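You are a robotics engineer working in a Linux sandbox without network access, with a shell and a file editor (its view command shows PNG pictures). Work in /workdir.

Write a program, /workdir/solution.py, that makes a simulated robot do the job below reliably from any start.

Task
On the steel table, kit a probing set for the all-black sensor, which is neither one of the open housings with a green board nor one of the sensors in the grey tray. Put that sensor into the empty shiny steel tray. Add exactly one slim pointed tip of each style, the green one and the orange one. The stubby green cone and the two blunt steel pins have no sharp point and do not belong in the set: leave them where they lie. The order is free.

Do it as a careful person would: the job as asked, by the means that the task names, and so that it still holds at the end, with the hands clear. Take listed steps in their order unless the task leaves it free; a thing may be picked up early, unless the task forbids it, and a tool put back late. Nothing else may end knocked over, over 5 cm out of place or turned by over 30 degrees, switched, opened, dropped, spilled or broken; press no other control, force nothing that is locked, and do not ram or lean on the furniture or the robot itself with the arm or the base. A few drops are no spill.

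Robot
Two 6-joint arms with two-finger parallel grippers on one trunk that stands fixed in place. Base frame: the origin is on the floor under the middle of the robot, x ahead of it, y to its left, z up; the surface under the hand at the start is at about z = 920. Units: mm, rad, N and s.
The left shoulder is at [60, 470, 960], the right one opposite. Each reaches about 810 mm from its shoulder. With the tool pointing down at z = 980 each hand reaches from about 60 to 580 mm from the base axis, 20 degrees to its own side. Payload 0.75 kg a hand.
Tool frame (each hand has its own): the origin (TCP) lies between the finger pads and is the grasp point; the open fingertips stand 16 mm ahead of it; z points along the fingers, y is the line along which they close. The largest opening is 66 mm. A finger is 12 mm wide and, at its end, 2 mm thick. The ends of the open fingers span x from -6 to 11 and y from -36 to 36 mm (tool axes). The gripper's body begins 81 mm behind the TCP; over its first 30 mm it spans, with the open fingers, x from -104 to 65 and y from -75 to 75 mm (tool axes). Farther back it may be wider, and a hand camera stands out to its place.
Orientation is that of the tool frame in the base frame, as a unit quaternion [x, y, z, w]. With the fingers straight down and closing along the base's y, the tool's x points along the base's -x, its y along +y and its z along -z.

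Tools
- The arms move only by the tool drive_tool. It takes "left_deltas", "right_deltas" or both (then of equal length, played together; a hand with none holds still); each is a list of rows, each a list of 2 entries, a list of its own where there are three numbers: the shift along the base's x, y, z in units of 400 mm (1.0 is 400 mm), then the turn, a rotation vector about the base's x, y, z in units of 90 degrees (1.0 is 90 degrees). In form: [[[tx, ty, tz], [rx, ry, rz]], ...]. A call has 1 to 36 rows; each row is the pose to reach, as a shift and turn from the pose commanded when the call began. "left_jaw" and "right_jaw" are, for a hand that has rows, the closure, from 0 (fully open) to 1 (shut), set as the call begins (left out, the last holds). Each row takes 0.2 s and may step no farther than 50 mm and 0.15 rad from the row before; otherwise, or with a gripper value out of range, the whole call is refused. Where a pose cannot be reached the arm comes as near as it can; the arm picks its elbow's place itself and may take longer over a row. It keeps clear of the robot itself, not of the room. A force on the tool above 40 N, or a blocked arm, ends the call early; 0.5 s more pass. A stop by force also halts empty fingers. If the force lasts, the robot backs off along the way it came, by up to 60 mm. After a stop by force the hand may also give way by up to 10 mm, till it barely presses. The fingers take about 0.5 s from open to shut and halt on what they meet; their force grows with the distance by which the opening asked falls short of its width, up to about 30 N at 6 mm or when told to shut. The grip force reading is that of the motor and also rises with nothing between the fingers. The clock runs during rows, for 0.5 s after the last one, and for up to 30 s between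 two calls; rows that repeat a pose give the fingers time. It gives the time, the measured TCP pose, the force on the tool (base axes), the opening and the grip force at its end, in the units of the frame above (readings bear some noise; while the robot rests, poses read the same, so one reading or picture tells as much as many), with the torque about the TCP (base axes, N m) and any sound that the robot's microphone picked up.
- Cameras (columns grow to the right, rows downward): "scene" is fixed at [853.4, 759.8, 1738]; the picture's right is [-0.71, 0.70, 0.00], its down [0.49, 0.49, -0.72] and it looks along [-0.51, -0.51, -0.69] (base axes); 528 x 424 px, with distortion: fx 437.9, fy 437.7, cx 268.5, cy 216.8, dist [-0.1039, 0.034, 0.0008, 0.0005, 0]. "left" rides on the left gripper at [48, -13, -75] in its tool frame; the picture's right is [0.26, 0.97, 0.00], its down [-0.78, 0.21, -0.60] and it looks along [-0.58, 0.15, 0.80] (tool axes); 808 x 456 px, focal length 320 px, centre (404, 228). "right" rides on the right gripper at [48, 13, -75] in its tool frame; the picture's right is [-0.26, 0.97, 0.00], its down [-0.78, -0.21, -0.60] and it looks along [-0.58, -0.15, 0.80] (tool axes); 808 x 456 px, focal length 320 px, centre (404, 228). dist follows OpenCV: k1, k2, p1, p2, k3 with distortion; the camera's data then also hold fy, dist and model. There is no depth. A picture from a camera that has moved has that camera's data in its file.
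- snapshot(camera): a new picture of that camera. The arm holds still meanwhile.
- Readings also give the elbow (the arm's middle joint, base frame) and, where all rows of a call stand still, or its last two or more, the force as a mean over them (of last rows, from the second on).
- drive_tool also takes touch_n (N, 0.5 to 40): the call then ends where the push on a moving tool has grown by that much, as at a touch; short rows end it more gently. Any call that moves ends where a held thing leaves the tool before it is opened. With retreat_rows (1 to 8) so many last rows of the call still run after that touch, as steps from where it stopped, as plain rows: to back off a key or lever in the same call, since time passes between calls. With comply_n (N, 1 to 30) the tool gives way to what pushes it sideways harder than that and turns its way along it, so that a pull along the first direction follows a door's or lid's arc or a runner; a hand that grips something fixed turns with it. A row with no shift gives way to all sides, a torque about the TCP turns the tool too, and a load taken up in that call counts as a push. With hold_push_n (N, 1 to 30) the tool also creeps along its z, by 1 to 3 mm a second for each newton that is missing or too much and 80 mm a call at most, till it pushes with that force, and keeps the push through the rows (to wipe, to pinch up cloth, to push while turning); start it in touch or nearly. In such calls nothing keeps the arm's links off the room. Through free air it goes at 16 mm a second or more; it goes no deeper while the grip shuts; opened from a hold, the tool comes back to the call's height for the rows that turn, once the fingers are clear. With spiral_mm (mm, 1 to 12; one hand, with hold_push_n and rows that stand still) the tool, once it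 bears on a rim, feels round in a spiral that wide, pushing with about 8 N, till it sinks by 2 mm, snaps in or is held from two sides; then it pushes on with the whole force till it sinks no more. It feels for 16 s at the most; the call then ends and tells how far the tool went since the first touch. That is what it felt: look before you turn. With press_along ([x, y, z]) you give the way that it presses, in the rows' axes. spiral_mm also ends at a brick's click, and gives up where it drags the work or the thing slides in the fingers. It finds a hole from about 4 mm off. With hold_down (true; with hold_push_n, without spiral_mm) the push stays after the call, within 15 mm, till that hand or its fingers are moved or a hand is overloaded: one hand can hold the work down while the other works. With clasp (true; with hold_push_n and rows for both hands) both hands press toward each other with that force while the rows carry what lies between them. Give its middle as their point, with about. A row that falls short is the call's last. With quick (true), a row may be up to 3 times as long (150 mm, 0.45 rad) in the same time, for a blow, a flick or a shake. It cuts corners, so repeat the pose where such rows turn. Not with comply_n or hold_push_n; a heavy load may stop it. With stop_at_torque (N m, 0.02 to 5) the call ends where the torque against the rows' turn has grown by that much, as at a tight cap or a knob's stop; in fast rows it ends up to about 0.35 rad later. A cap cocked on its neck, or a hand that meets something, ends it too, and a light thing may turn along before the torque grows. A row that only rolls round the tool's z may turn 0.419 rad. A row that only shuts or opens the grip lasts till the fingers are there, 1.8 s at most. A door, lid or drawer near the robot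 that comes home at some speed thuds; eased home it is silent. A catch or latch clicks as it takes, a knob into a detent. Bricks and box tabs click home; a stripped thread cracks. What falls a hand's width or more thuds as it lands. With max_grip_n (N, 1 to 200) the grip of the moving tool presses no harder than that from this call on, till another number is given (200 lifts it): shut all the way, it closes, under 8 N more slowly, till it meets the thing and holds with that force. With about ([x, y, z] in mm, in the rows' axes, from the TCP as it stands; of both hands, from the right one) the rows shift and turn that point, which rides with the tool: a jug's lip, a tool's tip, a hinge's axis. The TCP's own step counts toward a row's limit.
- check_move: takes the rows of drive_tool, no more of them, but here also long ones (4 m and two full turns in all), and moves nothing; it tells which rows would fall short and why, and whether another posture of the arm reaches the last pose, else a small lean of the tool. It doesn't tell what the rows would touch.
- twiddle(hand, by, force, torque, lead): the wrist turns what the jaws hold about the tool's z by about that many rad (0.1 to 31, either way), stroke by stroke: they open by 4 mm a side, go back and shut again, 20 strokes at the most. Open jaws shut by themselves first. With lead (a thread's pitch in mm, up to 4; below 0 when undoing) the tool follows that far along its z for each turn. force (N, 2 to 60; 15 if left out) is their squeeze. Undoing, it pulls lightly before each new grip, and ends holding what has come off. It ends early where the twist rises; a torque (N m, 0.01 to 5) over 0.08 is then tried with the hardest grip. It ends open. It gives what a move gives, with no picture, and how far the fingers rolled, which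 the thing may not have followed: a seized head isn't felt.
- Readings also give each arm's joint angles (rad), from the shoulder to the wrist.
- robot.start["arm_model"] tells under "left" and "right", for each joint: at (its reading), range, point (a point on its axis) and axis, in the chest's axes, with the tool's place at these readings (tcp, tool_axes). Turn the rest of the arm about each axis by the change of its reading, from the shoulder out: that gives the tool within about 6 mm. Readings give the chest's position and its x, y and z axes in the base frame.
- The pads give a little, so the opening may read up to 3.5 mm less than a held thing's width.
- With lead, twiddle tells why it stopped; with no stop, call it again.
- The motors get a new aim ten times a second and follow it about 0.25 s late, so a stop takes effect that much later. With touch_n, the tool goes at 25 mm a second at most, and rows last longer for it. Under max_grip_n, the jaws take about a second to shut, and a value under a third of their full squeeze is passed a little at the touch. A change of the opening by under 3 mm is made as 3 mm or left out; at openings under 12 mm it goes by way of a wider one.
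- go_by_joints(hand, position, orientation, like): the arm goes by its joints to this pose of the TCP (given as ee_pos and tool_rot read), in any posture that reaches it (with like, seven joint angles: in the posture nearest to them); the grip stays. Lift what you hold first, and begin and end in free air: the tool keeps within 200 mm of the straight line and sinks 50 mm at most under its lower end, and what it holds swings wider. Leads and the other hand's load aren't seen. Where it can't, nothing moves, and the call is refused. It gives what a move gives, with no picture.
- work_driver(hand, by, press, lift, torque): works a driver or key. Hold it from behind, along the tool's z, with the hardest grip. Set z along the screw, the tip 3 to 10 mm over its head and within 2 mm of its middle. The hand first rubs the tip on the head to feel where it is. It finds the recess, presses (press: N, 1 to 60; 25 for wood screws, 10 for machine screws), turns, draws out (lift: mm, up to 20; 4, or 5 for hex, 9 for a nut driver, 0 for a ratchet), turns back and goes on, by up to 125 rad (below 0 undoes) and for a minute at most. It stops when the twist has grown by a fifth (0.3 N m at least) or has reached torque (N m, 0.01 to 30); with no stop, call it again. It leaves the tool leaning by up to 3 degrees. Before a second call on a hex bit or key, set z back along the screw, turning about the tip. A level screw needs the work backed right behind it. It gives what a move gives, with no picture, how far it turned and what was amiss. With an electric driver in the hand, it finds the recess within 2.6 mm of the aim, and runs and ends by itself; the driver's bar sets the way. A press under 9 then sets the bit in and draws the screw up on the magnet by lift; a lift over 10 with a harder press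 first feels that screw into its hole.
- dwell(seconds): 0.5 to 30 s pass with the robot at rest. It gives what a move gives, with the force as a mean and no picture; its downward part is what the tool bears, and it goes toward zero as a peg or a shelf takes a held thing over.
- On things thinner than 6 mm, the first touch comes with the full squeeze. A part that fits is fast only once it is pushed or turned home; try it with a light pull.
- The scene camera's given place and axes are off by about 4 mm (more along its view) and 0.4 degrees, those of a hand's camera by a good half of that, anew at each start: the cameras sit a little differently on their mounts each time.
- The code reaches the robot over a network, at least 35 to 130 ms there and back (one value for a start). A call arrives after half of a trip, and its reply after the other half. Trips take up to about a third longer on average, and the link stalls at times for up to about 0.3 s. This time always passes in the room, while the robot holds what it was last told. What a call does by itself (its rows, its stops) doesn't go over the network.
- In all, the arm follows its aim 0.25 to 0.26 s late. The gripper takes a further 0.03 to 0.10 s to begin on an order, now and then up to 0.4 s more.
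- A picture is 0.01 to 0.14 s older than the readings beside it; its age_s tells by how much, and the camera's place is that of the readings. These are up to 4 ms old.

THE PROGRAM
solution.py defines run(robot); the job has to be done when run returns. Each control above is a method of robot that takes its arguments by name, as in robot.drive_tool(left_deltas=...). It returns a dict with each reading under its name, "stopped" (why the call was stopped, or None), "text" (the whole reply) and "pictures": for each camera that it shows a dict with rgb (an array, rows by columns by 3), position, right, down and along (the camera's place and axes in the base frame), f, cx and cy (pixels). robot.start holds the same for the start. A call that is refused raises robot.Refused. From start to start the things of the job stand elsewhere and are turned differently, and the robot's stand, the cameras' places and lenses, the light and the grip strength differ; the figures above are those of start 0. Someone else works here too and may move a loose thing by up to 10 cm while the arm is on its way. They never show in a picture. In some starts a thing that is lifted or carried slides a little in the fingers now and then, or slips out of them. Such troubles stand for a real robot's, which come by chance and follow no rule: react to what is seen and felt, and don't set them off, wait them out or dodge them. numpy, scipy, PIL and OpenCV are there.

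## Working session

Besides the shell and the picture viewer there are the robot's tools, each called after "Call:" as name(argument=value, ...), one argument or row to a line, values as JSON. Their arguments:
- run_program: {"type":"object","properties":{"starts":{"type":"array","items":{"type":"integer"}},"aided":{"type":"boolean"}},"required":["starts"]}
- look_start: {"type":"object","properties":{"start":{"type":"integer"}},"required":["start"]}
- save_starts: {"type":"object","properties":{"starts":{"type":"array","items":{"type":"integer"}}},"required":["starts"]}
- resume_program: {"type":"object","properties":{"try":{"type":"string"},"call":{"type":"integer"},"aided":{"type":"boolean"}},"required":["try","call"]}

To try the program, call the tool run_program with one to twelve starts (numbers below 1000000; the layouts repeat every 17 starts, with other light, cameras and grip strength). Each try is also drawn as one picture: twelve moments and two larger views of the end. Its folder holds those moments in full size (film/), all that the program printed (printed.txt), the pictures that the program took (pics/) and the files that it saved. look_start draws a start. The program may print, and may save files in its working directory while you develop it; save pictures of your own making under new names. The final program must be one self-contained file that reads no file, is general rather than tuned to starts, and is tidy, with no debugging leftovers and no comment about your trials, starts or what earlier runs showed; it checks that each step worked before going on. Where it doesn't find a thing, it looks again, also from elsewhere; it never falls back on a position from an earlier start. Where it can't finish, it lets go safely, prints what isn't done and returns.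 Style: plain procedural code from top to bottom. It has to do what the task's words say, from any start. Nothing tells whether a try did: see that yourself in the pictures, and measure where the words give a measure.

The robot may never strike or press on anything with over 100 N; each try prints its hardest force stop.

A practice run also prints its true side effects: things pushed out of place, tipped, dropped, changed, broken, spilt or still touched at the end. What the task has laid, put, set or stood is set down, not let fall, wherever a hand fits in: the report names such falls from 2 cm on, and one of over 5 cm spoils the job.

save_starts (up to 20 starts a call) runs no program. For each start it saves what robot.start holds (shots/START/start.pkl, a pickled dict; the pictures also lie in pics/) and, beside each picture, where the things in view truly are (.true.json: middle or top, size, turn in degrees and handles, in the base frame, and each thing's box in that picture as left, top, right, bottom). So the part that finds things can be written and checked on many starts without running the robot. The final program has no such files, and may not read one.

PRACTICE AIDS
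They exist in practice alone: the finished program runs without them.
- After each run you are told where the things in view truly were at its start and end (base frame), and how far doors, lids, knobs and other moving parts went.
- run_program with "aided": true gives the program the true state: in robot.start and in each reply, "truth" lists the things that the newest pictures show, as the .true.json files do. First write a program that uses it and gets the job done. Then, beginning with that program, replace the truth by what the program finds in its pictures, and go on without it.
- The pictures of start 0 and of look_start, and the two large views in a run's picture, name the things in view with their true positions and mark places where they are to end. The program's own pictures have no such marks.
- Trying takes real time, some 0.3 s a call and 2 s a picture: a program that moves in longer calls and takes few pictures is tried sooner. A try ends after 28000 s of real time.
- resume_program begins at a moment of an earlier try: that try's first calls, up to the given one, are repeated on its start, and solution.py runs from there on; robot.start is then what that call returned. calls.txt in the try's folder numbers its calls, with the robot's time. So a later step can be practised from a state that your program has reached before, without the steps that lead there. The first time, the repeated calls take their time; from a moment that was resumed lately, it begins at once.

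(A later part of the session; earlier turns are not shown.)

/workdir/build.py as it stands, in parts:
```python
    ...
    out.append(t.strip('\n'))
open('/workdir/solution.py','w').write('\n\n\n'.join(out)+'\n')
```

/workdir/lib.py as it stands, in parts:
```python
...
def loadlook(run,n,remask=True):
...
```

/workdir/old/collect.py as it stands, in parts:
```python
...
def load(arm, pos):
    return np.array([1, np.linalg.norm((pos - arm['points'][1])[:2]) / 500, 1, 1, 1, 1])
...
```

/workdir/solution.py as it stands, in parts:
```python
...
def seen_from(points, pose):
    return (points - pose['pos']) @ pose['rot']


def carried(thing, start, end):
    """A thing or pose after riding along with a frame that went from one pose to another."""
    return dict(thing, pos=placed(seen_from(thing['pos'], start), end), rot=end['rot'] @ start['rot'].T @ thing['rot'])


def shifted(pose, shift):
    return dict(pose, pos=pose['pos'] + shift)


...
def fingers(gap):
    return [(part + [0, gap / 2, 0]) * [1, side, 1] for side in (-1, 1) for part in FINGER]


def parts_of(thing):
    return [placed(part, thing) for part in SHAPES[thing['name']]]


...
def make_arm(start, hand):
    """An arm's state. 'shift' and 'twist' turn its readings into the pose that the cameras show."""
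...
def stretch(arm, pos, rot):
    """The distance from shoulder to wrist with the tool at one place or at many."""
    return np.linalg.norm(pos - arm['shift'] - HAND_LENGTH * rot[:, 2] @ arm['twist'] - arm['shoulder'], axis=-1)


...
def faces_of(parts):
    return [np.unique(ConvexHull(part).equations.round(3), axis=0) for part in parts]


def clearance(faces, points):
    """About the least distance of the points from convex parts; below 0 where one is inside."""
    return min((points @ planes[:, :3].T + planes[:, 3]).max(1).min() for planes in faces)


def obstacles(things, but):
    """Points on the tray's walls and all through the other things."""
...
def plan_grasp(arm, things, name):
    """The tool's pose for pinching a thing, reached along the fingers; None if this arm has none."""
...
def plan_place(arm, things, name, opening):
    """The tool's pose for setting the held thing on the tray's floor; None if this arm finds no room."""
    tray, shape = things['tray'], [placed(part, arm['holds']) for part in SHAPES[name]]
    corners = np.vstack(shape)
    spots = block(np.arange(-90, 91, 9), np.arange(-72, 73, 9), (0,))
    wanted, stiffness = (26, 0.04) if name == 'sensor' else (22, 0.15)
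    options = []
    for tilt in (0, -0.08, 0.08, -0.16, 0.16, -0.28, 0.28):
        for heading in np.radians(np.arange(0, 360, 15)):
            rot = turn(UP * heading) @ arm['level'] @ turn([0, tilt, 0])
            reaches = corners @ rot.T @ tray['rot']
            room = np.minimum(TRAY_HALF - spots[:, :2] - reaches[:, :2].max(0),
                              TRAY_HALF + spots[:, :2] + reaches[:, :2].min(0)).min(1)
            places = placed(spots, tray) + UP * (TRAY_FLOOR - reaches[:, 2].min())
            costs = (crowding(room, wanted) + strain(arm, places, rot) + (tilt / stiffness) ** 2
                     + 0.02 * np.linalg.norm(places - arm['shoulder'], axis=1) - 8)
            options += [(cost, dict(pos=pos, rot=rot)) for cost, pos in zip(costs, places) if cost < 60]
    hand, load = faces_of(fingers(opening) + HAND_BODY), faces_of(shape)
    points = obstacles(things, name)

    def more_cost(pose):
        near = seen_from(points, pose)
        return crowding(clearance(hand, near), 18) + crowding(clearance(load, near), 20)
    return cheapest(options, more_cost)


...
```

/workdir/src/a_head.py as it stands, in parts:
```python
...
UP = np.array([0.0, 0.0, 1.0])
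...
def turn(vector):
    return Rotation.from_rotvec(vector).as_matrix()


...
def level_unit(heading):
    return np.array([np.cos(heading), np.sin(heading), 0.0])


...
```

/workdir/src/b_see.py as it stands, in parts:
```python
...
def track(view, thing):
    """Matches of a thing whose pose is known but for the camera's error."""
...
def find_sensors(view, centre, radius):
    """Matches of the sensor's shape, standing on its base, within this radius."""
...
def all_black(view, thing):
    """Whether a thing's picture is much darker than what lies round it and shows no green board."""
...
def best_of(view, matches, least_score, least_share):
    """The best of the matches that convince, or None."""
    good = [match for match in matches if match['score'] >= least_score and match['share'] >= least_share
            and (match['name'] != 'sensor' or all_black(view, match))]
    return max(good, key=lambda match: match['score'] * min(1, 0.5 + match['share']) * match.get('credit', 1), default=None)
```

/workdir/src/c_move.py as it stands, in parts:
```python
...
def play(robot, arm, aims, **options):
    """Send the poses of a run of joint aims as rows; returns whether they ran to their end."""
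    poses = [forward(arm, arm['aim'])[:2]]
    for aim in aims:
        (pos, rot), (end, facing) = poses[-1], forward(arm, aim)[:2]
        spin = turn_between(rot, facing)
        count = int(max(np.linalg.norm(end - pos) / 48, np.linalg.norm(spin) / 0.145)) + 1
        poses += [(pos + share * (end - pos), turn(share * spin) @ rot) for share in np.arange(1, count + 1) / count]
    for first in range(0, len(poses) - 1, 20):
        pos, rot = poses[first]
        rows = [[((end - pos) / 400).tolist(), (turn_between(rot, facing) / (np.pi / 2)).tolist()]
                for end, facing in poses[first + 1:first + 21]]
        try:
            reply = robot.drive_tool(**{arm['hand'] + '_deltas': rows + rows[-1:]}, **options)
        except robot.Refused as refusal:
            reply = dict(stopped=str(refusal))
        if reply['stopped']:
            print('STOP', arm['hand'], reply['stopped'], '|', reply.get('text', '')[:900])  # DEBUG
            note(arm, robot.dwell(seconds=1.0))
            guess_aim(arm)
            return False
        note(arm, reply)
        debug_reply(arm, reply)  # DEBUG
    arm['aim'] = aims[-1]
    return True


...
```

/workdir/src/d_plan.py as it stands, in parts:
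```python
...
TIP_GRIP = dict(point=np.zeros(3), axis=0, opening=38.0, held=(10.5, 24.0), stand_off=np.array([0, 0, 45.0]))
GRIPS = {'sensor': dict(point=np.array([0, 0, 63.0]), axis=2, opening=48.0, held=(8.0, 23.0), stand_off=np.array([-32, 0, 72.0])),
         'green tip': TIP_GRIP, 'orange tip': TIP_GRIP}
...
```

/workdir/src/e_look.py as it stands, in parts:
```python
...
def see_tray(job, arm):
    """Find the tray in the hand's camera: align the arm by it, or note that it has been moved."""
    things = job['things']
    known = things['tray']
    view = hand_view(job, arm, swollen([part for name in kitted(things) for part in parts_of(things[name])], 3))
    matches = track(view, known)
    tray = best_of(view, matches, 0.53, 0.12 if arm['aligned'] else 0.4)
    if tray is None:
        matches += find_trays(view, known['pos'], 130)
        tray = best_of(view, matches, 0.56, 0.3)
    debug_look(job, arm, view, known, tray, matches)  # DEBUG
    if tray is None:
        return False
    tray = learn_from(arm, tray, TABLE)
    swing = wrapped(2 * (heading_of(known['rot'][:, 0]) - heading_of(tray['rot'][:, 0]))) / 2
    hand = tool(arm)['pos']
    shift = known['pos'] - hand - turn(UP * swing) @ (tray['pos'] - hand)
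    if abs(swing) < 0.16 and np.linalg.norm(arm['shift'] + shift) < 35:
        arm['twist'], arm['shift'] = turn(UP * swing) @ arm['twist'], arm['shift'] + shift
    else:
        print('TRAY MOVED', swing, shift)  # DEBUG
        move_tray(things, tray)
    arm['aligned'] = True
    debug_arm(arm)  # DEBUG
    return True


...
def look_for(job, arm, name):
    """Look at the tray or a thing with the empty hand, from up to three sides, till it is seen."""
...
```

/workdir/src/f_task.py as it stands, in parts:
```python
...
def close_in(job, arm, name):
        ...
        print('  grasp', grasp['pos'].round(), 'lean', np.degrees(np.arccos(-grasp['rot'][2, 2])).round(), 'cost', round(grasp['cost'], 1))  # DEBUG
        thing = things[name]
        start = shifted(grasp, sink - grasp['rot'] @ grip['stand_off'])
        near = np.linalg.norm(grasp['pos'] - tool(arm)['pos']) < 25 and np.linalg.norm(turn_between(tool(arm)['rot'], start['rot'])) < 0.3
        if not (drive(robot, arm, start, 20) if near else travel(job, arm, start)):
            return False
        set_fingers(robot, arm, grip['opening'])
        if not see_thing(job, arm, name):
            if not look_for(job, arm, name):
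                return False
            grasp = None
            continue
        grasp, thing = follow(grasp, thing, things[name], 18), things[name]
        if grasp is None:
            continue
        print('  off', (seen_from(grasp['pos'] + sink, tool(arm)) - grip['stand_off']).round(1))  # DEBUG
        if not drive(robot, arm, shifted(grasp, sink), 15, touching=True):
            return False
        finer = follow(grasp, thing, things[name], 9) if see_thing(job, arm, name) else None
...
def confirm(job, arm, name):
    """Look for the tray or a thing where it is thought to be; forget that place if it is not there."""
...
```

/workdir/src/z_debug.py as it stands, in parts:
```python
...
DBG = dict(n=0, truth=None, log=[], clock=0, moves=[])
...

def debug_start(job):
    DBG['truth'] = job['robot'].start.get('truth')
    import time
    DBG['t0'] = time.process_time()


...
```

View /workdir/runs/010_start0/film.png

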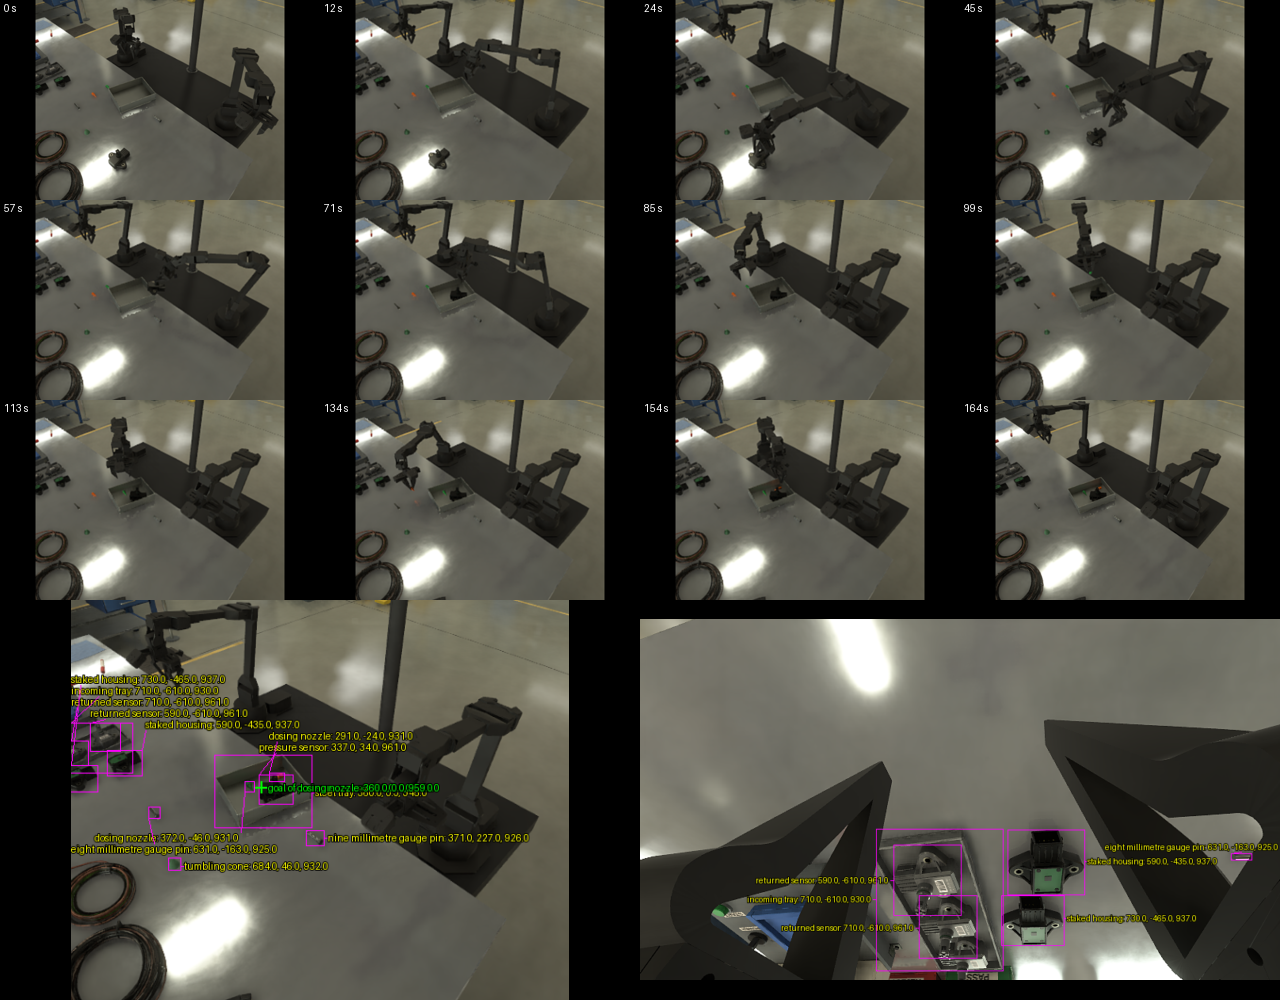

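```bash
cd /workdir && cat t11.py; cat t16.py; grep -v '   move\|twist' runs/008_start0/printed.txt | head -30 | cut -c1-150; python - <<'E'
import json,glob
for s in range(17):
    f=glob.glob(f'/workdir/shots/{s}/pics/*scene*.true.json')[0]
    t=json.load(open(f))
    if s==0: print(json.dumps(t)[:2500])
E
nproc
```

```text
import solution as S, pickle, time, numpy as np, json,sys,os
os.makedirs('/tmp/w',exist_ok=True)
for s in range(17):
    st=pickle.load(open(f'shots/{s}/start.pkl','rb'))
    T=json.load(open(f'shots/{s}/pics/000_scene.true.json'))['things']
    g=lambda n:[x for x in T if x['name']==n]
    mk=lambda name,x,z,yaw=None:dict(name=name,pos=np.r_[x['centre'][:2],z],rot=S.turn(S.UP*np.radians(x['yaw'] if yaw is None else yaw)))
    things={'tray':mk('tray',g('steel tray')[0],920),'sensor':mk('sensor',g('pressure sensor')[0],920)}
    for n,x in zip(('orange tip','green tip'),g('dosing nozzle')): things[n]=S.shifted(mk(n,x,928,90),[0,-13,0])
    arms={h:S.make_arm(st,h) for h in ('left','right')}
    if len(sys.argv)>1:
        for h,a in arms.items():
            b=S.bearing_of(a,things['tray']['pos']);a['twist']=S.turn(np.cross(S.level_unit(b),S.UP)*np.radians(float(sys.argv[1])))
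    o=f'{s:2d}'
    for n,h in zip(S.KIT,('left','right','right')):
        arm=arms[h];G=S.plan_grasp(arm,things,n)
        if G is None: o+=' | NO GRASP';continue
        d=lambda p:f"c{p['cost']:4.1f} l{np.degrees(np.arccos(-p['rot'][2,2])):2.0f} s{S.stretch(arm,p['pos'],p['rot']):.0f}"
        th=things[n];arm['holds']=dict(th,pos=S.seen_from(th['pos'],G),rot=G['rot'].T@th['rot']);arm['level']=G['rot']
        p=S.plan_place(arm,things,n,32)
        if p is None: o+=f' | {d(G)} NO PLACE';continue
        things[n]=S.carried(th,G,p);arm['holds']=None
        o+=f" | {d(G)} > {d(p)} {S.seen_from(things[n]['pos'],things['tray']).round().astype(int)}"
    print(o)
from lib import *
def feats(v,m):
    shape=cover(v,m)
    if shape.sum()<10: return ''
    k=int(max(7,8*pixels_per_mm(v,m['pos'])))*2+1
    around=(cv2.dilate(np.uint8(shape),np.ones((k,k)))>shape)&(v['clear']>0)
    ref=np.percentile(v['dark'][around],30)
    return '/'.join(f"{np.percentile(v['dark'][shape],q)-ref:.2f}" for q in (10,25,70))+f"/g{(v['green'][shape]>.12).mean():.2f}"
def top(M):
    out=[]
    for m in sorted(M,key=lambda m:-m['score']):
        if all(np.linalg.norm(m['pos']-o['pos'])>12 for o in out): out.append(m)
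    return out
for run in sys.argv[1:]:
  for f in sorted(glob.glob(f'runs/{run}/look*.pkl')):
    n=int(f[-6:-4]);d=pickle.load(open(f,'rb'));k=d['known'] or d['found']
    if k is None or k['name']!='sensor': continue
    v,d=loadlook(run,n,False)
    M=top(track(v,k)+find_sensors(v,k['pos'],130 if d['tool'] else 520))
    print(run[4:],n,' | '.join(f"{np.linalg.norm(m['pos']-k['pos']):3.0f} {m['score']:.2f}/{m['share']:.2f} {feats(v,m)}" for m in M[:3]))
  look 1 t=0 wide tray: [349.8  -1.  920.7] yaw 165 tilt 0.0 score 0.61 share 1.00
  look 2 t=0 wide sensor: [647.4 283.1 920. ] yaw -84 tilt 0.0 score 0.74 share 1.00
  look 3 t=0 wide green tip: [ 400.2 -184.4  928. ] yaw 93 tilt 0.0 score 0.61 share 1.00
  look 4 t=0 wide orange tip: [ 501.6 -184.2  928.1] yaw 97 tilt 0.0 score 0.73 share 1.00
=== kit sensor 1
  look 5 t=9 left tray: [354.2  -1.2 926.3] yaw 170 tilt 3.6 score 0.74 share 0.69 moved [ 4.4 -0.1  6.3]
  look 6 t=12 left sensor: [667.7 280.4 919.2] yaw -85 tilt 3.1 score 0.70 share 1.00 moved [20.3 -2.7 -0.8]
  grasp [663. 284. 991.] lean 33.0 cost 0.1
  look 7 t=16 left sensor: [661.9 284.7 917.5] yaw -84 tilt 4.6 score 0.60 share 0.55 moved [-2.5  1.4 -2.5]
  off [ 3.8  1.  -2.3] 0.04
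  look 8 t=18 left sensor: NONE 0.52/0.32/0.00 0.51/0.52/1.09 0.51/0.52/1.09
  off at grasp [-1.2  1.4 -0.3]
  gripped sensor 17.3
  look 9 t=25 left tray: [347.   -2.5 922.5] yaw 165 tilt 2.2 score 0.64 share 0.34 moved [-2.8 -1.4  2.5]
  place [ 36. -18.  72.] lean 33.0 cost 2.3
  look 10 t=27 left tray: [344.9  -0.7 920.4] yaw 168 tilt 2.5 score 0.79 share 0.31 moved [-3.3  0.3  0.4]
  set down at [-0.6  0.   2.6] 4 17.3
  look 11 t=35 left tray: [348.    2.4 911.1] yaw 165 tilt 4.4 score 0.63 share 0.44 moved [ 2.5  4.8 -8.9]
  look 12 t=35 left sensor: [297.1  25.6 933. ] yaw -143 tilt 1.4 score 0.69 share 0.43 moved [-15.3   1.1  11. ]
=== kit green tip 1
  look 13 t=41 right tray: [351.9 -13.9 909.6] yaw 160 tilt 4.5 score 0.67 share 0.53 moved [  9.6 -15.1 -10.4]
  look 14 t=43 right green tip: [ 397.4 -170.4  929.9] yaw 90 tilt 0.5 score 0.92 share 1.00 moved [-2.8 14.   1.9]
  grasp [ 397. -167.  936.] lean 1.0 cost 0.3
  look 15 t=48 right green tip: [ 396.  -177.7  927. ] yaw 90 tilt 0.7 score 0.94 share 1.00 moved [-1.4 -7.3 -1. ]
  off [ 7.4  2.2 -0.4] 0.01
  look 16 t=50 right green tip: [ 396.2 -179.2  928.5] yaw 89 tilt 1.5 score 0.94 share 1.00 moved [ 0.2 -1.5  0.5]
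  off at grasp [2.7 0.9 4. ]
  gripped green tip 13.7
  look 17 t=57 right tray: NONE 0.15/0.31/0.00 0.14/0.31/0.00 0.14/0.31/0.00
  look 18 t=58 right tray: NONE 0.57/0.10/0.00 0.57/0.10/0.00 0.57/0.10/0.00
{"time_s": 0.0, "things": [{"name": "pressure sensor", "centre": [656.0, 286.0, 957.0], "size": [105.0, 94.0, 74.0], "yaw": -84.0, "tilt": 0, "foot_top_z": [920.0, 994.0], "box": [154, 313, 200, 360]}, {"name": "steel tray", "centre": [355.0, 0.0, 945.0], "size": [220.0, 180.0, 50.0], "yaw": 165.0, "tilt": 0, "foot_top_z": [920.0, 970.0], "box": [154, 163, 255, 240]}, {"name": "dosing nozzle", "centre": [510.0, -167.0, 927.0], "size": [16.0, 16.0, 45.0], "yaw": 0.0, "tilt": 90, "foot_top_z": [917.0, 938.0], "box": [119, 195, 130, 206]}, {"name": "dosing nozzle", "centre": [410.0, -167.0, 927.0], "size": [16.0, 16.0, 45.0], "yaw": 0.0, "tilt": 90, "foot_top_z": [917.0, 938.0], "box": [148, 180, 157, 187]}, {"name": "tumbling cone", "centre": [684.0, 46.0, 932.0], "size": [28.0, 28.0, 24.0], "yaw": 23.0, "tilt": 0, "foot_top_z": [920.0, 944.0], "box": [103, 273, 116, 286]}, {"name": "eight millimetre gauge pin", "centre": [631.0, -163.0, 925.0], "size": [14.0, 14.0, 55.0], "yaw": 0.0, "tilt": 87, "foot_top_z": [915.0, 935.0], "box": [82, 219, 94, 231]}, {"name": "nine millimetre gauge pin", "centre": [371.0, 227.0, 926.0], "size": [15.0, 15.0, 55.0], "yaw": 0.0, "tilt": 87, "foot_top_z": [914.0, 937.0], "box": [249, 244, 268, 260]}]}
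2
```

```bash
cd /workdir && cat > t21.py <<'E'
import solution as S, pickle, time, numpy as np, json,sys,os
from scipy.spatial import ConvexHull
np.set_printoptions(suppress=True,precision=2,linewidth=190)
P=np.vstack(S.SENSOR)
# centre of mass by sampling
rng=np.random.default_rng(0);X=rng.uniform(P.min(0),P.max(0),(200000,3))
F=S.faces_of(S.SENSOR);ins=np.any([(X@f[:,:3].T+f[:,3]).max(1)<0 for f in F],0);c=X[ins].mean(0);print('com',c,'vol',ins.mean()*np.ptp(P,axis=0).prod()/1000)
# quasi-static settling from random directions
from collections import Counter
out=Counter()
for i in range(600):
    d=rng.normal(size=3);d/=np.linalg.norm(d)
    for k in range(3000):
        v=(P-c)[((P-c)@d).argmax()];g=v-(v@d)*d
        d=d-g*0.002/(1+k/100);d/=np.linalg.norm(d)
    out[tuple((d*10).round()/10)+(round(((P-c)@d).max()),)]+=1
for k,v in out.most_common(): print(np.array(k),v)
E
python t21.py; python - <<'E'
import json,glob
for s in range(17):
    o={}
    for f in glob.glob(f'/workdir/shots/{s}/pics/*.true.json'):
        for t in json.load(open(f))['things']: o[(t['name'],tuple(t['centre']))]=t
    print(s,' '.join(f"{n.split()[-1][:4]}({c[0]:.0f},{c[1]:.0f})" for n,c in sorted(o)))
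E
```

```text
com [-0.01  6.14 15.95] vol 152.2664546
[ 0. -0. -1. 16.] 193
[-0.7  0.4  0.6 39. ] 51
[-0.8 -0.4  0.5 39. ] 45
[ 0.7  0.4  0.6 39. ] 43
[ 0.8 -0.4  0.5 39. ] 42
[-0.   0.7  0.7 40. ] 35
[ 0.  -0.8  0.6 47. ] 34
[ 0.  1.  0. 41.] 29
[-0.9 -0.5  0.  43. ] 23
[ 0.7  0.8  0.  44. ] 22
[ 0.9 -0.5  0.  43. ] 21
[-0.7  0.8 -0.  44. ] 20
[-0. -1.  0. 53.] 15
[-0.8 -0.4  0.5 38. ] 13
[-0.9 -0.5 -0.  42. ] 11
[ 0.8 -0.4  0.5 38. ] 2
[-0.  0.  1. 57.] 1
0 nozz(410,-167) nozz(510,-167) pin(631,-163) pin(371,227) sens(656,286) tray(355,0) cone(684,46)
1 nozz(410,-217) nozz(510,-217) pin(631,-213) pin(371,177) sens(623,149) tray(330,-14) cone(706,11)
2 nozz(410,-217) nozz(510,-217) pin(631,-213) pin(371,177) sens(663,250) tray(452,-33) cone(661,-81)
3 nozz(410,-217) nozz(510,-217) pin(631,-213) pin(371,177) sens(605,283) tray(345,-55) cone(732,-205)
4 nozz(460,-167) nozz(560,-167) pin(681,-163) pin(421,227) sens(688,233) tray(383,69) cone(684,50)
5 nozz(460,-67) nozz(560,-67) pin(681,-63) pin(421,327) sens(673,278) tray(412,115) cone(723,110)
6 nozz(410,-217) nozz(510,-217) pin(631,-213) pin(371,177) sens(667,204) tray(427,-64) cone(660,-20)
7 nozz(410,-217) nozz(510,-217) pin(631,-213) plug(768,383) pin(371,177) sens(472,136) tray(398,-86) cone(704,5)
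8 nozz(460,-167) nozz(560,-167) pin(681,-163) pin(421,227) sens(591,317) tray(401,40) cone(754,73)
9 nozz(410,-217) nozz(510,-217) pin(631,-213) pin(371,177) sens(600,216) tray(490,-64) cone(632,-132)
10 nozz(410,-217) nozz(510,-217) pin(631,-213) pin(371,177) sens(647,174) tray(375,-17) cone(625,-24)
11 nozz(410,-117) nozz(510,-117) pin(631,-113) pin(371,277) sens(634,251) tray(430,37) cone(602,74)
12 nozz(460,-167) nozz(560,-167) pin(681,-163) pin(421,227) sens(544,265) tray(447,28) cone(674,-50)
13 nozz(460,-67) nozz(560,-67) pin(681,-63) pin(421,327) sens(606,195) tray(384,104) cone(754,-71)
14 nozz(460,-267) nozz(560,-267) pin(681,-263) pin(421,127) sens(596,168) tray(390,-122) cone(685,-122)
15 nozz(410,-117) nozz(510,-117) pin(631,-113) pin(371,277) sens(619,207) tray(460,50) cone(664,99)
16 nozz(410,-167) nozz(510,-167) pin(631,-163) pin(371,227) sens(645,291) tray(366,11) cone(531,-63)
```

```bash
cd /workdir && cat > t22.py <<'E'
from lib import *
rng=np.random.default_rng(0);F=[]
for run in sorted(os.listdir('runs')):
  if not run.startswith(('009','010')): continue
  k0=0
  for f in sorted(glob.glob(f'runs/{run}/look*.pkl'))[:14]:
    n=int(f[-6:-4]);d=pickle.load(open(f,'rb'));k=d['found']
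    if k is None or k['name']!='sensor' or not d['tool']: continue
    v,d=loadlook(run,n,False)
    for i in range(4):
        g=dict(k,pos=k['pos']+level_unit(rng.uniform(0,7))*rng.uniform(30,100),rot=turn(UP*rng.normal()*.5*(i%2))@k['rot'])
        for m in track(v,g):
            if np.linalg.norm(m['pos']-k['pos'])>8 and m['share']>=.35 and m['score']>.33 and all_black(v,m): F.append((round(m['score'],2),round(m['share'],2),round(np.linalg.norm(m['pos']-k['pos'])),run,n))
for x in sorted(set(F))[::-1][:40]: print(x)
E
time python t22.py
```

```text
(np.float64(0.62), np.float64(1.0), 14, '010_start8', 6)
(np.float64(0.59), np.float64(1.0), 28, '009_start3', 6)
(np.float64(0.58), np.float64(0.86), 11, '010_start8', 9)
(np.float64(0.58), np.float64(0.86), 10, '010_start8', 9)
(np.float64(0.58), np.float64(0.59), 65, '009_start0', 10)
(np.float64(0.58), np.float64(0.58), 65, '009_start0', 10)
(np.float64(0.57), np.float64(1.0), 31, '010_start16', 6)
(np.float64(0.57), np.float64(0.6), 62, '009_start0', 10)
(np.float64(0.57), np.float64(0.59), 64, '009_start0', 10)
(np.float64(0.56), np.float64(0.86), 12, '010_start8', 9)
(np.float64(0.54), np.float64(0.61), 75, '009_start0', 10)
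(np.float64(0.53), np.float64(1.0), 11, '009_start2', 6)
(np.float64(0.53), np.float64(0.61), 77, '009_start0', 10)
(np.float64(0.53), np.float64(0.54), 66, '009_start0', 10)
(np.float64(0.52), np.float64(0.62), 18, '010_start9', 7)
(np.float64(0.51), np.float64(0.72), 23, '009_start3', 7)
(np.float64(0.5), np.float64(0.72), 23, '009_start3', 7)
(np.float64(0.5), np.float64(0.67), 20, '010_start7', 10)
(np.float64(0.49), np.float64(1.0), 34, '010_start0', 7)
(np.float64(0.49), np.float64(0.69), 18, '010_start7', 10)
(np.float64(0.49), np.float64(0.64), 17, '010_start9', 7)
(np.float64(0.48), np.float64(1.0), 34, '010_start0', 7)
(np.float64(0.48), np.float64(0.55), 17, '010_start12', 8)
(np.float64(0.47), np.float64(1.0), 33, '010_start0', 7)
(np.float64(0.47), np.float64(1.0), 13, '009_start4', 6)
(np.float64(0.47), np.float64(0.79), 50, '009_start0', 10)
(np.float64(0.46), np.float64(0.79), 50, '009_start0', 10)
(np.float64(0.46), np.float64(0.7), 53, '009_start0', 10)
(np.float64(0.46), np.float64(0.65), 35, '010_start8', 13)
(np.float64(0.46), np.float64(0.53), 13, '010_start12', 8)
(np.float64(0.45), np.float64(0.97), 40, '010_start0', 11)
(np.float64(0.45), np.float64(0.91), 12, '010_start8', 12)
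(np.float64(0.45), np.float64(0.78), 9, '010_start15', 8)
(np.float64(0.45), np.float64(0.65), 24, '010_start14', 7)
(np.float64(0.45), np.float64(0.55), 34, '010_start12', 8)
(np.float64(0.44), np.float64(0.85), 19, '010_start0', 7)
(np.float64(0.44), np.float64(0.64), 24, '010_start14', 7)
(np.float64(0.43), np.float64(1.0), 31, '010_start7', 9)
(np.float64(0.43), np.float64(0.61), 25, '010_start14', 7)
(np.float64(0.42), np.float64(1.0), 34, '010_start10', 8)
real	0m30.290s
user	0m29.564s
sys	0m0.295s
```

```bash
cd /workdir && python - <<'E'
import re
def sub(f,a,b):
    t=open(f).read();assert t.count(a)==1,(f,a,t.count(a));open(f,'w').write(t.replace(a,b))
sub('src/e_look.py',"""        matches = track(view, known)
        thing = best_of(view, matches, 0.54, 0.35)
        if thing is None:
            matches += find_sensors(view, known['pos'], 130)
            thing = best_of(view, matches, 0.58, 0.6)
""","""        elsewhere = [match for match in find_sensors(view, known['pos'], 130) if match['score'] > 0.58 and match['share'] > 0.6]
        matches = track(view, known) + elsewhere
        thing = best_of(view, matches, 0.54, 0.35) or best_of(view, matches, 0.44, 0.6)
""")
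sub('src/f_task.py',"""            if not look_for(job, arm, name):
                return False
            grasp = None""","""            if not confirm(job, arm, name):
                return False
            grasp = None""")
sub('src/d_plan.py',"np.array([0, 0, 63.0])","np.array([0, 0, 59.0])")
sub('src/z_debug.py',"def debug_start(job):","""def print(*a):
    import builtins
    with open('log.txt', 'a') as f:
        builtins.print(*a, file=f)
    if str(a[0]).startswith(('END', 'Not in', 'TRAY', '   UNREACH')):
        builtins.print(*a)
    if str(a[0]).startswith('STOP'):
        builtins.print(*a[:3], DBG['clock'])


def debug_start(job):""")
sub('src/c_move.py',"print('STOP', arm['hand'], reply['stopped'], '|', reply.get('text', '')[:900])","print('STOP', arm['hand'], reply['stopped'], '|', arm['holds'] and arm['holds']['name'], reply.get(arm['hand'] + '_ee_pos'), reply.get(arm['hand'] + '_wrist_force'))")
E
python build.py && time python t11.py
```

```text
 0 | c 0.0 l33 s548 > c 2.4 l33 s461 [ 35 -16   4] | c 0.3 l 1 s486 > c 2.5 l 1 s553 [-36  48  12] | c 0.4 l 1 s562 > c 6.2 l 1 s559 [-72  57  12]
 1 | c 0.1 l38 s555 > c 2.5 l38 s450 [-25  16   4] | c 0.3 l 1 s458 > c 2.3 l 1 s538 [ 45 -48  12] | c 0.4 l 1 s537 > c 4.2 l 5 s503 [-76 -45  13]
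 2 | c 0.1 l38 s549 > c 4.3 l38 s521 [ 35 -16   4] | c 0.3 l 1 s458 > c 4.3 l 5 s546 [76 44 13] | c 0.4 l 1 s537 > c10.2 l 5 s571 [ 0 56 13]
 3 | c 0.0 l33 s504 > c 3.4 l33 s500 [-35  16   4] | c 0.3 l 1 s458 > c 2.1 l 1 s520 [ 27 -48  12] | c 0.4 l 1 s537 > c 7.0 l 5 s466 [-76 -55  13]
 4 | c 0.4 l42 s561 > c 1.5 l42 s385 [-33  16   4] | c 0.3 l 1 s523 > c10.4 l 5 s571 [-71 -56  13] | c 2.7 l15 s566 > c 6.7 l19 s575 [ 36 -27  13]
 5 | c 0.1 l38 s550 > c 1.3 l38 s399 [-33  -9   4] | c 0.8 l10 s563 > c12.6 l26 s575 [ 54 -26  14] | c 7.9 l33 s575 > c14.6 l42 s568 [44 30 13]
 6 | c 0.4 l42 s553 > c 4.3 l42 s523 [ 27 -24   4] | c 0.3 l 1 s458 > c 3.2 l 1 s499 [75 45 12] | c 0.4 l 1 s537 > c 4.2 l 1 s559 [-18  57  12]
 7 | c 0.0 l33 s462 > c 4.4 l33 s539 [-35  25   4] | c 0.3 l 1 s458 > c 2.2 l 1 s527 [ 27 -48  12] | c 0.4 l 1 s537 > c 3.1 l 5 s471 [-62 -57  13]
 8 | c 0.0 l33 s482 > c 2.6 l33 s462 [-26  -7   4] | c 0.3 l 1 s523 > c 3.4 l 5 s559 [ 65 -27  13] | c 2.7 l15 s566 > c 4.1 l15 s549 [55 36 12]
 9 | c 0.0 l33 s523 > c 5.7 l33 s568 [35 26  4] | c 0.3 l 1 s458 > c 3.0 l 5 s558 [-76  27  13] | c 0.4 l 1 s537 > c 5.6 l 9 s564 [-46  -8  13]
10 | c 0.2 l38 s564 > c 2.9 l38 s468 [-33  -9   4] | c 0.3 l 1 s458 > c 2.1 l 1 s523 [ 46 -48  12] | c 0.4 l 1 s537 > c 3.1 l 5 s559 [76  9 13]
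11 | c 0.0 l33 s539 > c 2.7 l33 s469 [ 35 -17   4] | c 0.3 l 1 s518 > c 7.3 l 5 s570 [63 56 13] | c 1.2 l10 s566 > c 8.1 l19 s571 [-36  36  13]
12 | c 0.0 l33 s458 > c 3.0 l33 s484 [-34   8   4] | c 0.3 l 1 s523 > c10.6 l16 s580 [ 54 -37  14] | c 2.7 l15 s566 > c11.7 l15 s571 [ 18 -46  12]
13 | c 0.0 l33 s537 > c 1.2 l33 s408 [ 27 -25   4] | c 0.8 l10 s563 > c10.0 l15 s563 [72 55 13] | c 7.9 l33 s574 > c14.0 l33 s570 [-19  25  12]
14 | c 0.0 l33 s540 > c 5.5 l33 s568 [-36  25   4] | c 0.4 l 1 s474 > c 1.6 l 1 s497 [ 18 -48  12] | c 0.5 l 1 s561 > c 2.6 l 1 s433 [-62 -57  12]
15 | c 0.0 l33 s543 > c 3.0 l33 s487 [-25  17   4] | c 0.3 l 1 s518 > c12.1 l 5 s576 [-72 -65  13] | c 1.2 l10 s566 > c16.3 l15 s575 [-36 -55  13]
16 | c 0.0 l33 s537 > c 2.3 l33 s449 [34 17  4] | c 0.3 l 1 s486 > c 2.5 l 5 s540 [-76  27  13] | c 0.4 l 1 s562 > c 3.3 l 1 s564 [-66 -18  12]
real	1m10.622s
user	1m8.971s
sys	0m0.582s
```

```bash
cd /workdir && cat > t23.py <<'E'
import pickle, time, numpy as np, json,sys,os,types
src=open('solution.py').read()
pol=sys.argv[1]
if 'A' in pol:
    src=src.replace("+ 0.02 * np.linalg.norm(places - arm['shoulder'], axis=1) - 8)","+ (0.02 * np.linalg.norm(places - arm['shoulder'], axis=1) - 8 if name!='sensor' else -KK*(np.linalg.norm(places - arm['shoulder']*[1,-1,1], axis=1)-np.linalg.norm(tray['pos'] - arm['shoulder']*[1,-1,1]))))")
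S=types.ModuleType('S');S.KK=float(sys.argv[2]) if len(sys.argv)>2 else 0.05;exec(src,S.__dict__)
order=[('sensor','left'),('green tip','right'),('orange tip','right')]
if 'O' in pol: order=[order[0],order[2],order[1]]
if 'T' in pol: order=order[1:]+order[:1]
tot=[]
for s in (0,2,4,5,8,9,11,12,13,15):
    st=pickle.load(open(f'shots/{s}/start.pkl','rb'))
    T=json.load(open(f'shots/{s}/pics/000_scene.true.json'))['things']
    g=lambda n:[x for x in T if x['name']==n]
    mk=lambda name,x,z,yaw=None:dict(name=name,pos=np.r_[x['centre'][:2],z],rot=S.turn(S.UP*np.radians(x['yaw'] if yaw is None else yaw)))
    things={'tray':mk('tray',g('steel tray')[0],920),'sensor':mk('sensor',g('pressure sensor')[0],920)}
    for n,x in zip(('orange tip','green tip'),g('dosing nozzle')): things[n]=S.shifted(mk(n,x,928,90),[0,-13,0])
    arms={h:S.make_arm(st,h) for h in ('left','right')}
    o=f'{s:2d}'
    for n,h in order:
        arm=arms[h];G=S.plan_grasp(arm,things,n)
        th=things[n];arm['holds']=dict(th,pos=S.seen_from(th['pos'],G),rot=G['rot'].T@th['rot']);arm['level']=G['rot']
        p=S.plan_place(arm,things,n,32)
        if p is None: o+=f' | NO PLACE';continue
        things[n]=S.carried(th,G,p);arm['holds']=None
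        near=S.seen_from(S.obstacles(things,n),p)
        hc=S.clearance(S.faces_of(S.fingers(32)+S.HAND_BODY),near);lc=S.clearance(S.faces_of(S.parts_of(things[n])),S.obstacles(things,n))
        o+=f" | {n[0]} hand {hc:3.0f} load {lc:3.0f} l{np.degrees(np.arccos(-p['rot'][2,2])):2.0f} s{S.stretch(arm,p['pos'],p['rot']):.0f}"
        tot.append(min(hc,lc))
    print(o)
print(pol,np.sort(tot)[:12].round())
E
(python t23.py N > a.out; python t23.py O >> a.out ) & (python t23.py A 0.05 > b.out; python t23.py AO 0.08 >> b.out); wait; cat a.out b.out
```

```text
 0 | s hand  35 load  20 l33 s461 | g hand  20 load  24 l 1 s553 | o hand   7 load  20 l 1 s559
 2 | s hand  36 load  23 l38 s521 | g hand  11 load  17 l 5 s546 | o hand   7 load  11 l 5 s571
 4 | s hand  31 load  20 l42 s385 | g hand   4 load  18 l 5 s571 | o hand  14 load  29 l19 s575
 5 | s hand  38 load  22 l38 s399 | g hand   8 load  28 l26 s575 | o hand   4 load  13 l42 s568
 8 | s hand  40 load  23 l33 s462 | g hand  16 load  20 l 5 s559 | o hand  17 load  15 l15 s549
 9 | s hand  30 load  19 l33 s568 | g hand  17 load  22 l 5 s558 | o hand  12 load  22 l 9 s564
11 | s hand  35 load  20 l33 s469 | g hand   8 load  18 l 5 s570 | o hand  10 load  23 l19 s571
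12 | s hand  40 load  20 l33 s484 | g hand  15 load  33 l16 s580 | o hand   5 load  12 l15 s571
13 | s hand  40 load  19 l33 s408 | g hand   4 load  19 l15 s563 | o hand   2 load  18 l33 s570
15 | s hand  33 load  24 l33 s487 | g hand   6 load  15 l 5 s576 | o hand   4 load   7 l15 s575
N [ 2.  4.  4.  4.  4.  5.  6.  7.  7.  8.  8. 10.]
 0 | s hand  35 load  20 l33 s461 | o hand  20 load  24 l 1 s553 | g hand   7 load  20 l 1 s559
 2 | s hand  36 load  23 l38 s521 | o hand  11 load  17 l 5 s546 | g hand   7 load  11 l 5 s571
 4 | s hand  31 load  20 l42 s385 | o hand  14 load  29 l19 s575 | g hand   4 load  18 l 5 s571
 5 | s hand  38 load  22 l38 s399 | o hand   9 load  31 l38 s559 | g hand   1 load  11 l19 s575
 8 | s hand  40 load  23 l33 s462 | o hand  17 load  18 l15 s537 | g hand   9 load  22 l 1 s561
 9 | s hand  30 load  19 l33 s568 | o hand  17 load  22 l 5 s558 | g hand  12 load  22 l 9 s564
11 | s hand  35 load  20 l33 s469 | o hand   8 load  17 l 6 s566 | g hand  14 load  16 l16 s579
12 | s hand  40 load  20 l33 s484 | o hand  15 load  34 l19 s575 | g hand   8 load  14 l 9 s579
13 | s hand  40 load  19 l33 s408 | o hand   2 load  14 l29 s567 | g hand   2 load  12 l26 s566
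15 | s hand  33 load  24 l33 s487 | o hand   4 load  15 l10 s571 | g hand   4 load   6 l16 s573
O [1. 2. 2. 4. 4. 4. 7. 7. 8. 8. 9. 9.]
 0 | s hand  35 load  22 l33 s497 | g hand  21 load  31 l 1 s530 | o hand  11 load  13 l 1 s533
 2 | s hand  37 load  22 l38 s556 | g hand  19 load  29 l 1 s553 | o hand  16 load  19 l 5 s569
 4 | s hand  29 load  21 l42 s433 | g hand  13 load  33 l 9 s567 | o hand   6 load  17 l15 s557
 5 | s hand  36 load  20 l38 s401 | g hand   8 load  36 l26 s575 | o hand   3 load  15 l42 s566
 8 | s hand  36 load  18 l33 s485 | g hand  16 load  34 l 5 s559 | o hand  17 load  20 l15 s554
 9 | s hand  30 load  19 l33 s568 | g hand  17 load  22 l 5 s558 | o hand  12 load  22 l 9 s564
11 | s hand  33 load  19 l33 s531 | g hand  12 load  33 l 9 s566 | o hand  11 load  16 l10 s575
12 | s hand  40 load  24 l33 s538 | g hand  14 load  33 l 9 s575 | o hand   5 load  12 l10 s567
13 | s hand  32 load  18 l33 s437 | g hand  10 load  35 l19 s570 | o hand   8 load  23 l33 s568
15 | s hand  40 load  18 l33 s556 | g hand  15 load  42 l16 s576 | o hand   3 load  13 l19 s573
A [ 3.  3.  5.  6.  8.  8. 10. 11. 11. 12. 12. 13.]
 0 | s hand  31 load  21 l33 s492 | o hand  21 load  32 l 1 s530 | g hand  13 load  14 l 1 s533
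 2 | s hand  37 load  22 l38 s556 | o hand  19 load  29 l 1 s553 | g hand  16 load  19 l 5 s569
 4 | s hand  29 load  21 l42 s433 | o hand  16 load  39 l15 s563 | g hand   9 load  15 l 9 s566
 5 | s hand  36 load  20 l38 s401 | o hand   9 load  35 l38 s559 | g hand   1 load  11 l19 s575
 8 | s hand  36 load  18 l33 s485 | o hand  17 load  28 l15 s532 | g hand  15 load  20 l 5 s571
 9 | s hand  30 load  19 l33 s568 | o hand  17 load  22 l 5 s558 | g hand  12 load  22 l 9 s564
11 | s hand  33 load  19 l33 s531 | o hand  16 load  37 l15 s563 | g hand   8 load  23 l 9 s568
12 | s hand  40 load  18 l33 s538 | o hand  15 load  24 l19 s560 | g hand   5 load  16 l 9 s566
13 | s hand  40 load  18 l33 s445 | o hand  13 load  42 l24 s561 | g hand   5 load   9 l10 s574
15 | s hand  40 load  18 l33 s556 | o hand  15 load  39 l19 s572 | g hand   5 load  11 l 9 s575
AO [ 1.  5.  5.  5.  8.  9.  9. 12. 13. 13. 15. 15.]
```

```bash
cd /workdir && python t23.py T > a.out; cat a.out
```

```text
 0 | g hand  21 load  32 l 1 s530 | o hand  21 load  32 l 1 s544 | s hand  33 load  12 l33 s502
 2 | g hand  19 load  33 l 1 s553 | o hand  16 load  26 l 5 s569 | s hand  37 load  19 l38 s556
 4 | g hand  13 load  33 l 9 s567 | o hand  15 load  29 l19 s562 | s hand  24 load  12 l42 s436
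 5 | g hand   8 load  38 l26 s575 | o hand   4 load  18 l42 s566 | s hand  36 load  15 l38 s401
 8 | g hand  16 load  34 l 5 s559 | o hand  17 load  35 l15 s547 | s hand  36 load  18 l33 s451
 9 | g hand  18 load  31 l 1 s560 | o hand  16 load  20 l 9 s566 | s hand  28 load  11 l38 s586
11 | g hand  12 load  33 l 9 s566 | o hand  14 load  26 l15 s569 | s hand  34 load  17 l33 s539
12 | g hand  14 load  33 l 9 s575 | o hand  15 load  34 l19 s565 | s hand  41 load   7 l33 s573
13 | g hand  10 load  35 l19 s570 | o hand   8 load  28 l33 s566 | s hand  42 load  17 l33 s515
15 | g hand  15 load  42 l16 s576 | o hand   9 load  28 l26 s571 | s hand  37 load  11 l33 s576
T [ 4.  7.  8.  8.  9. 10. 11. 11. 12. 12. 12. 13.]
```

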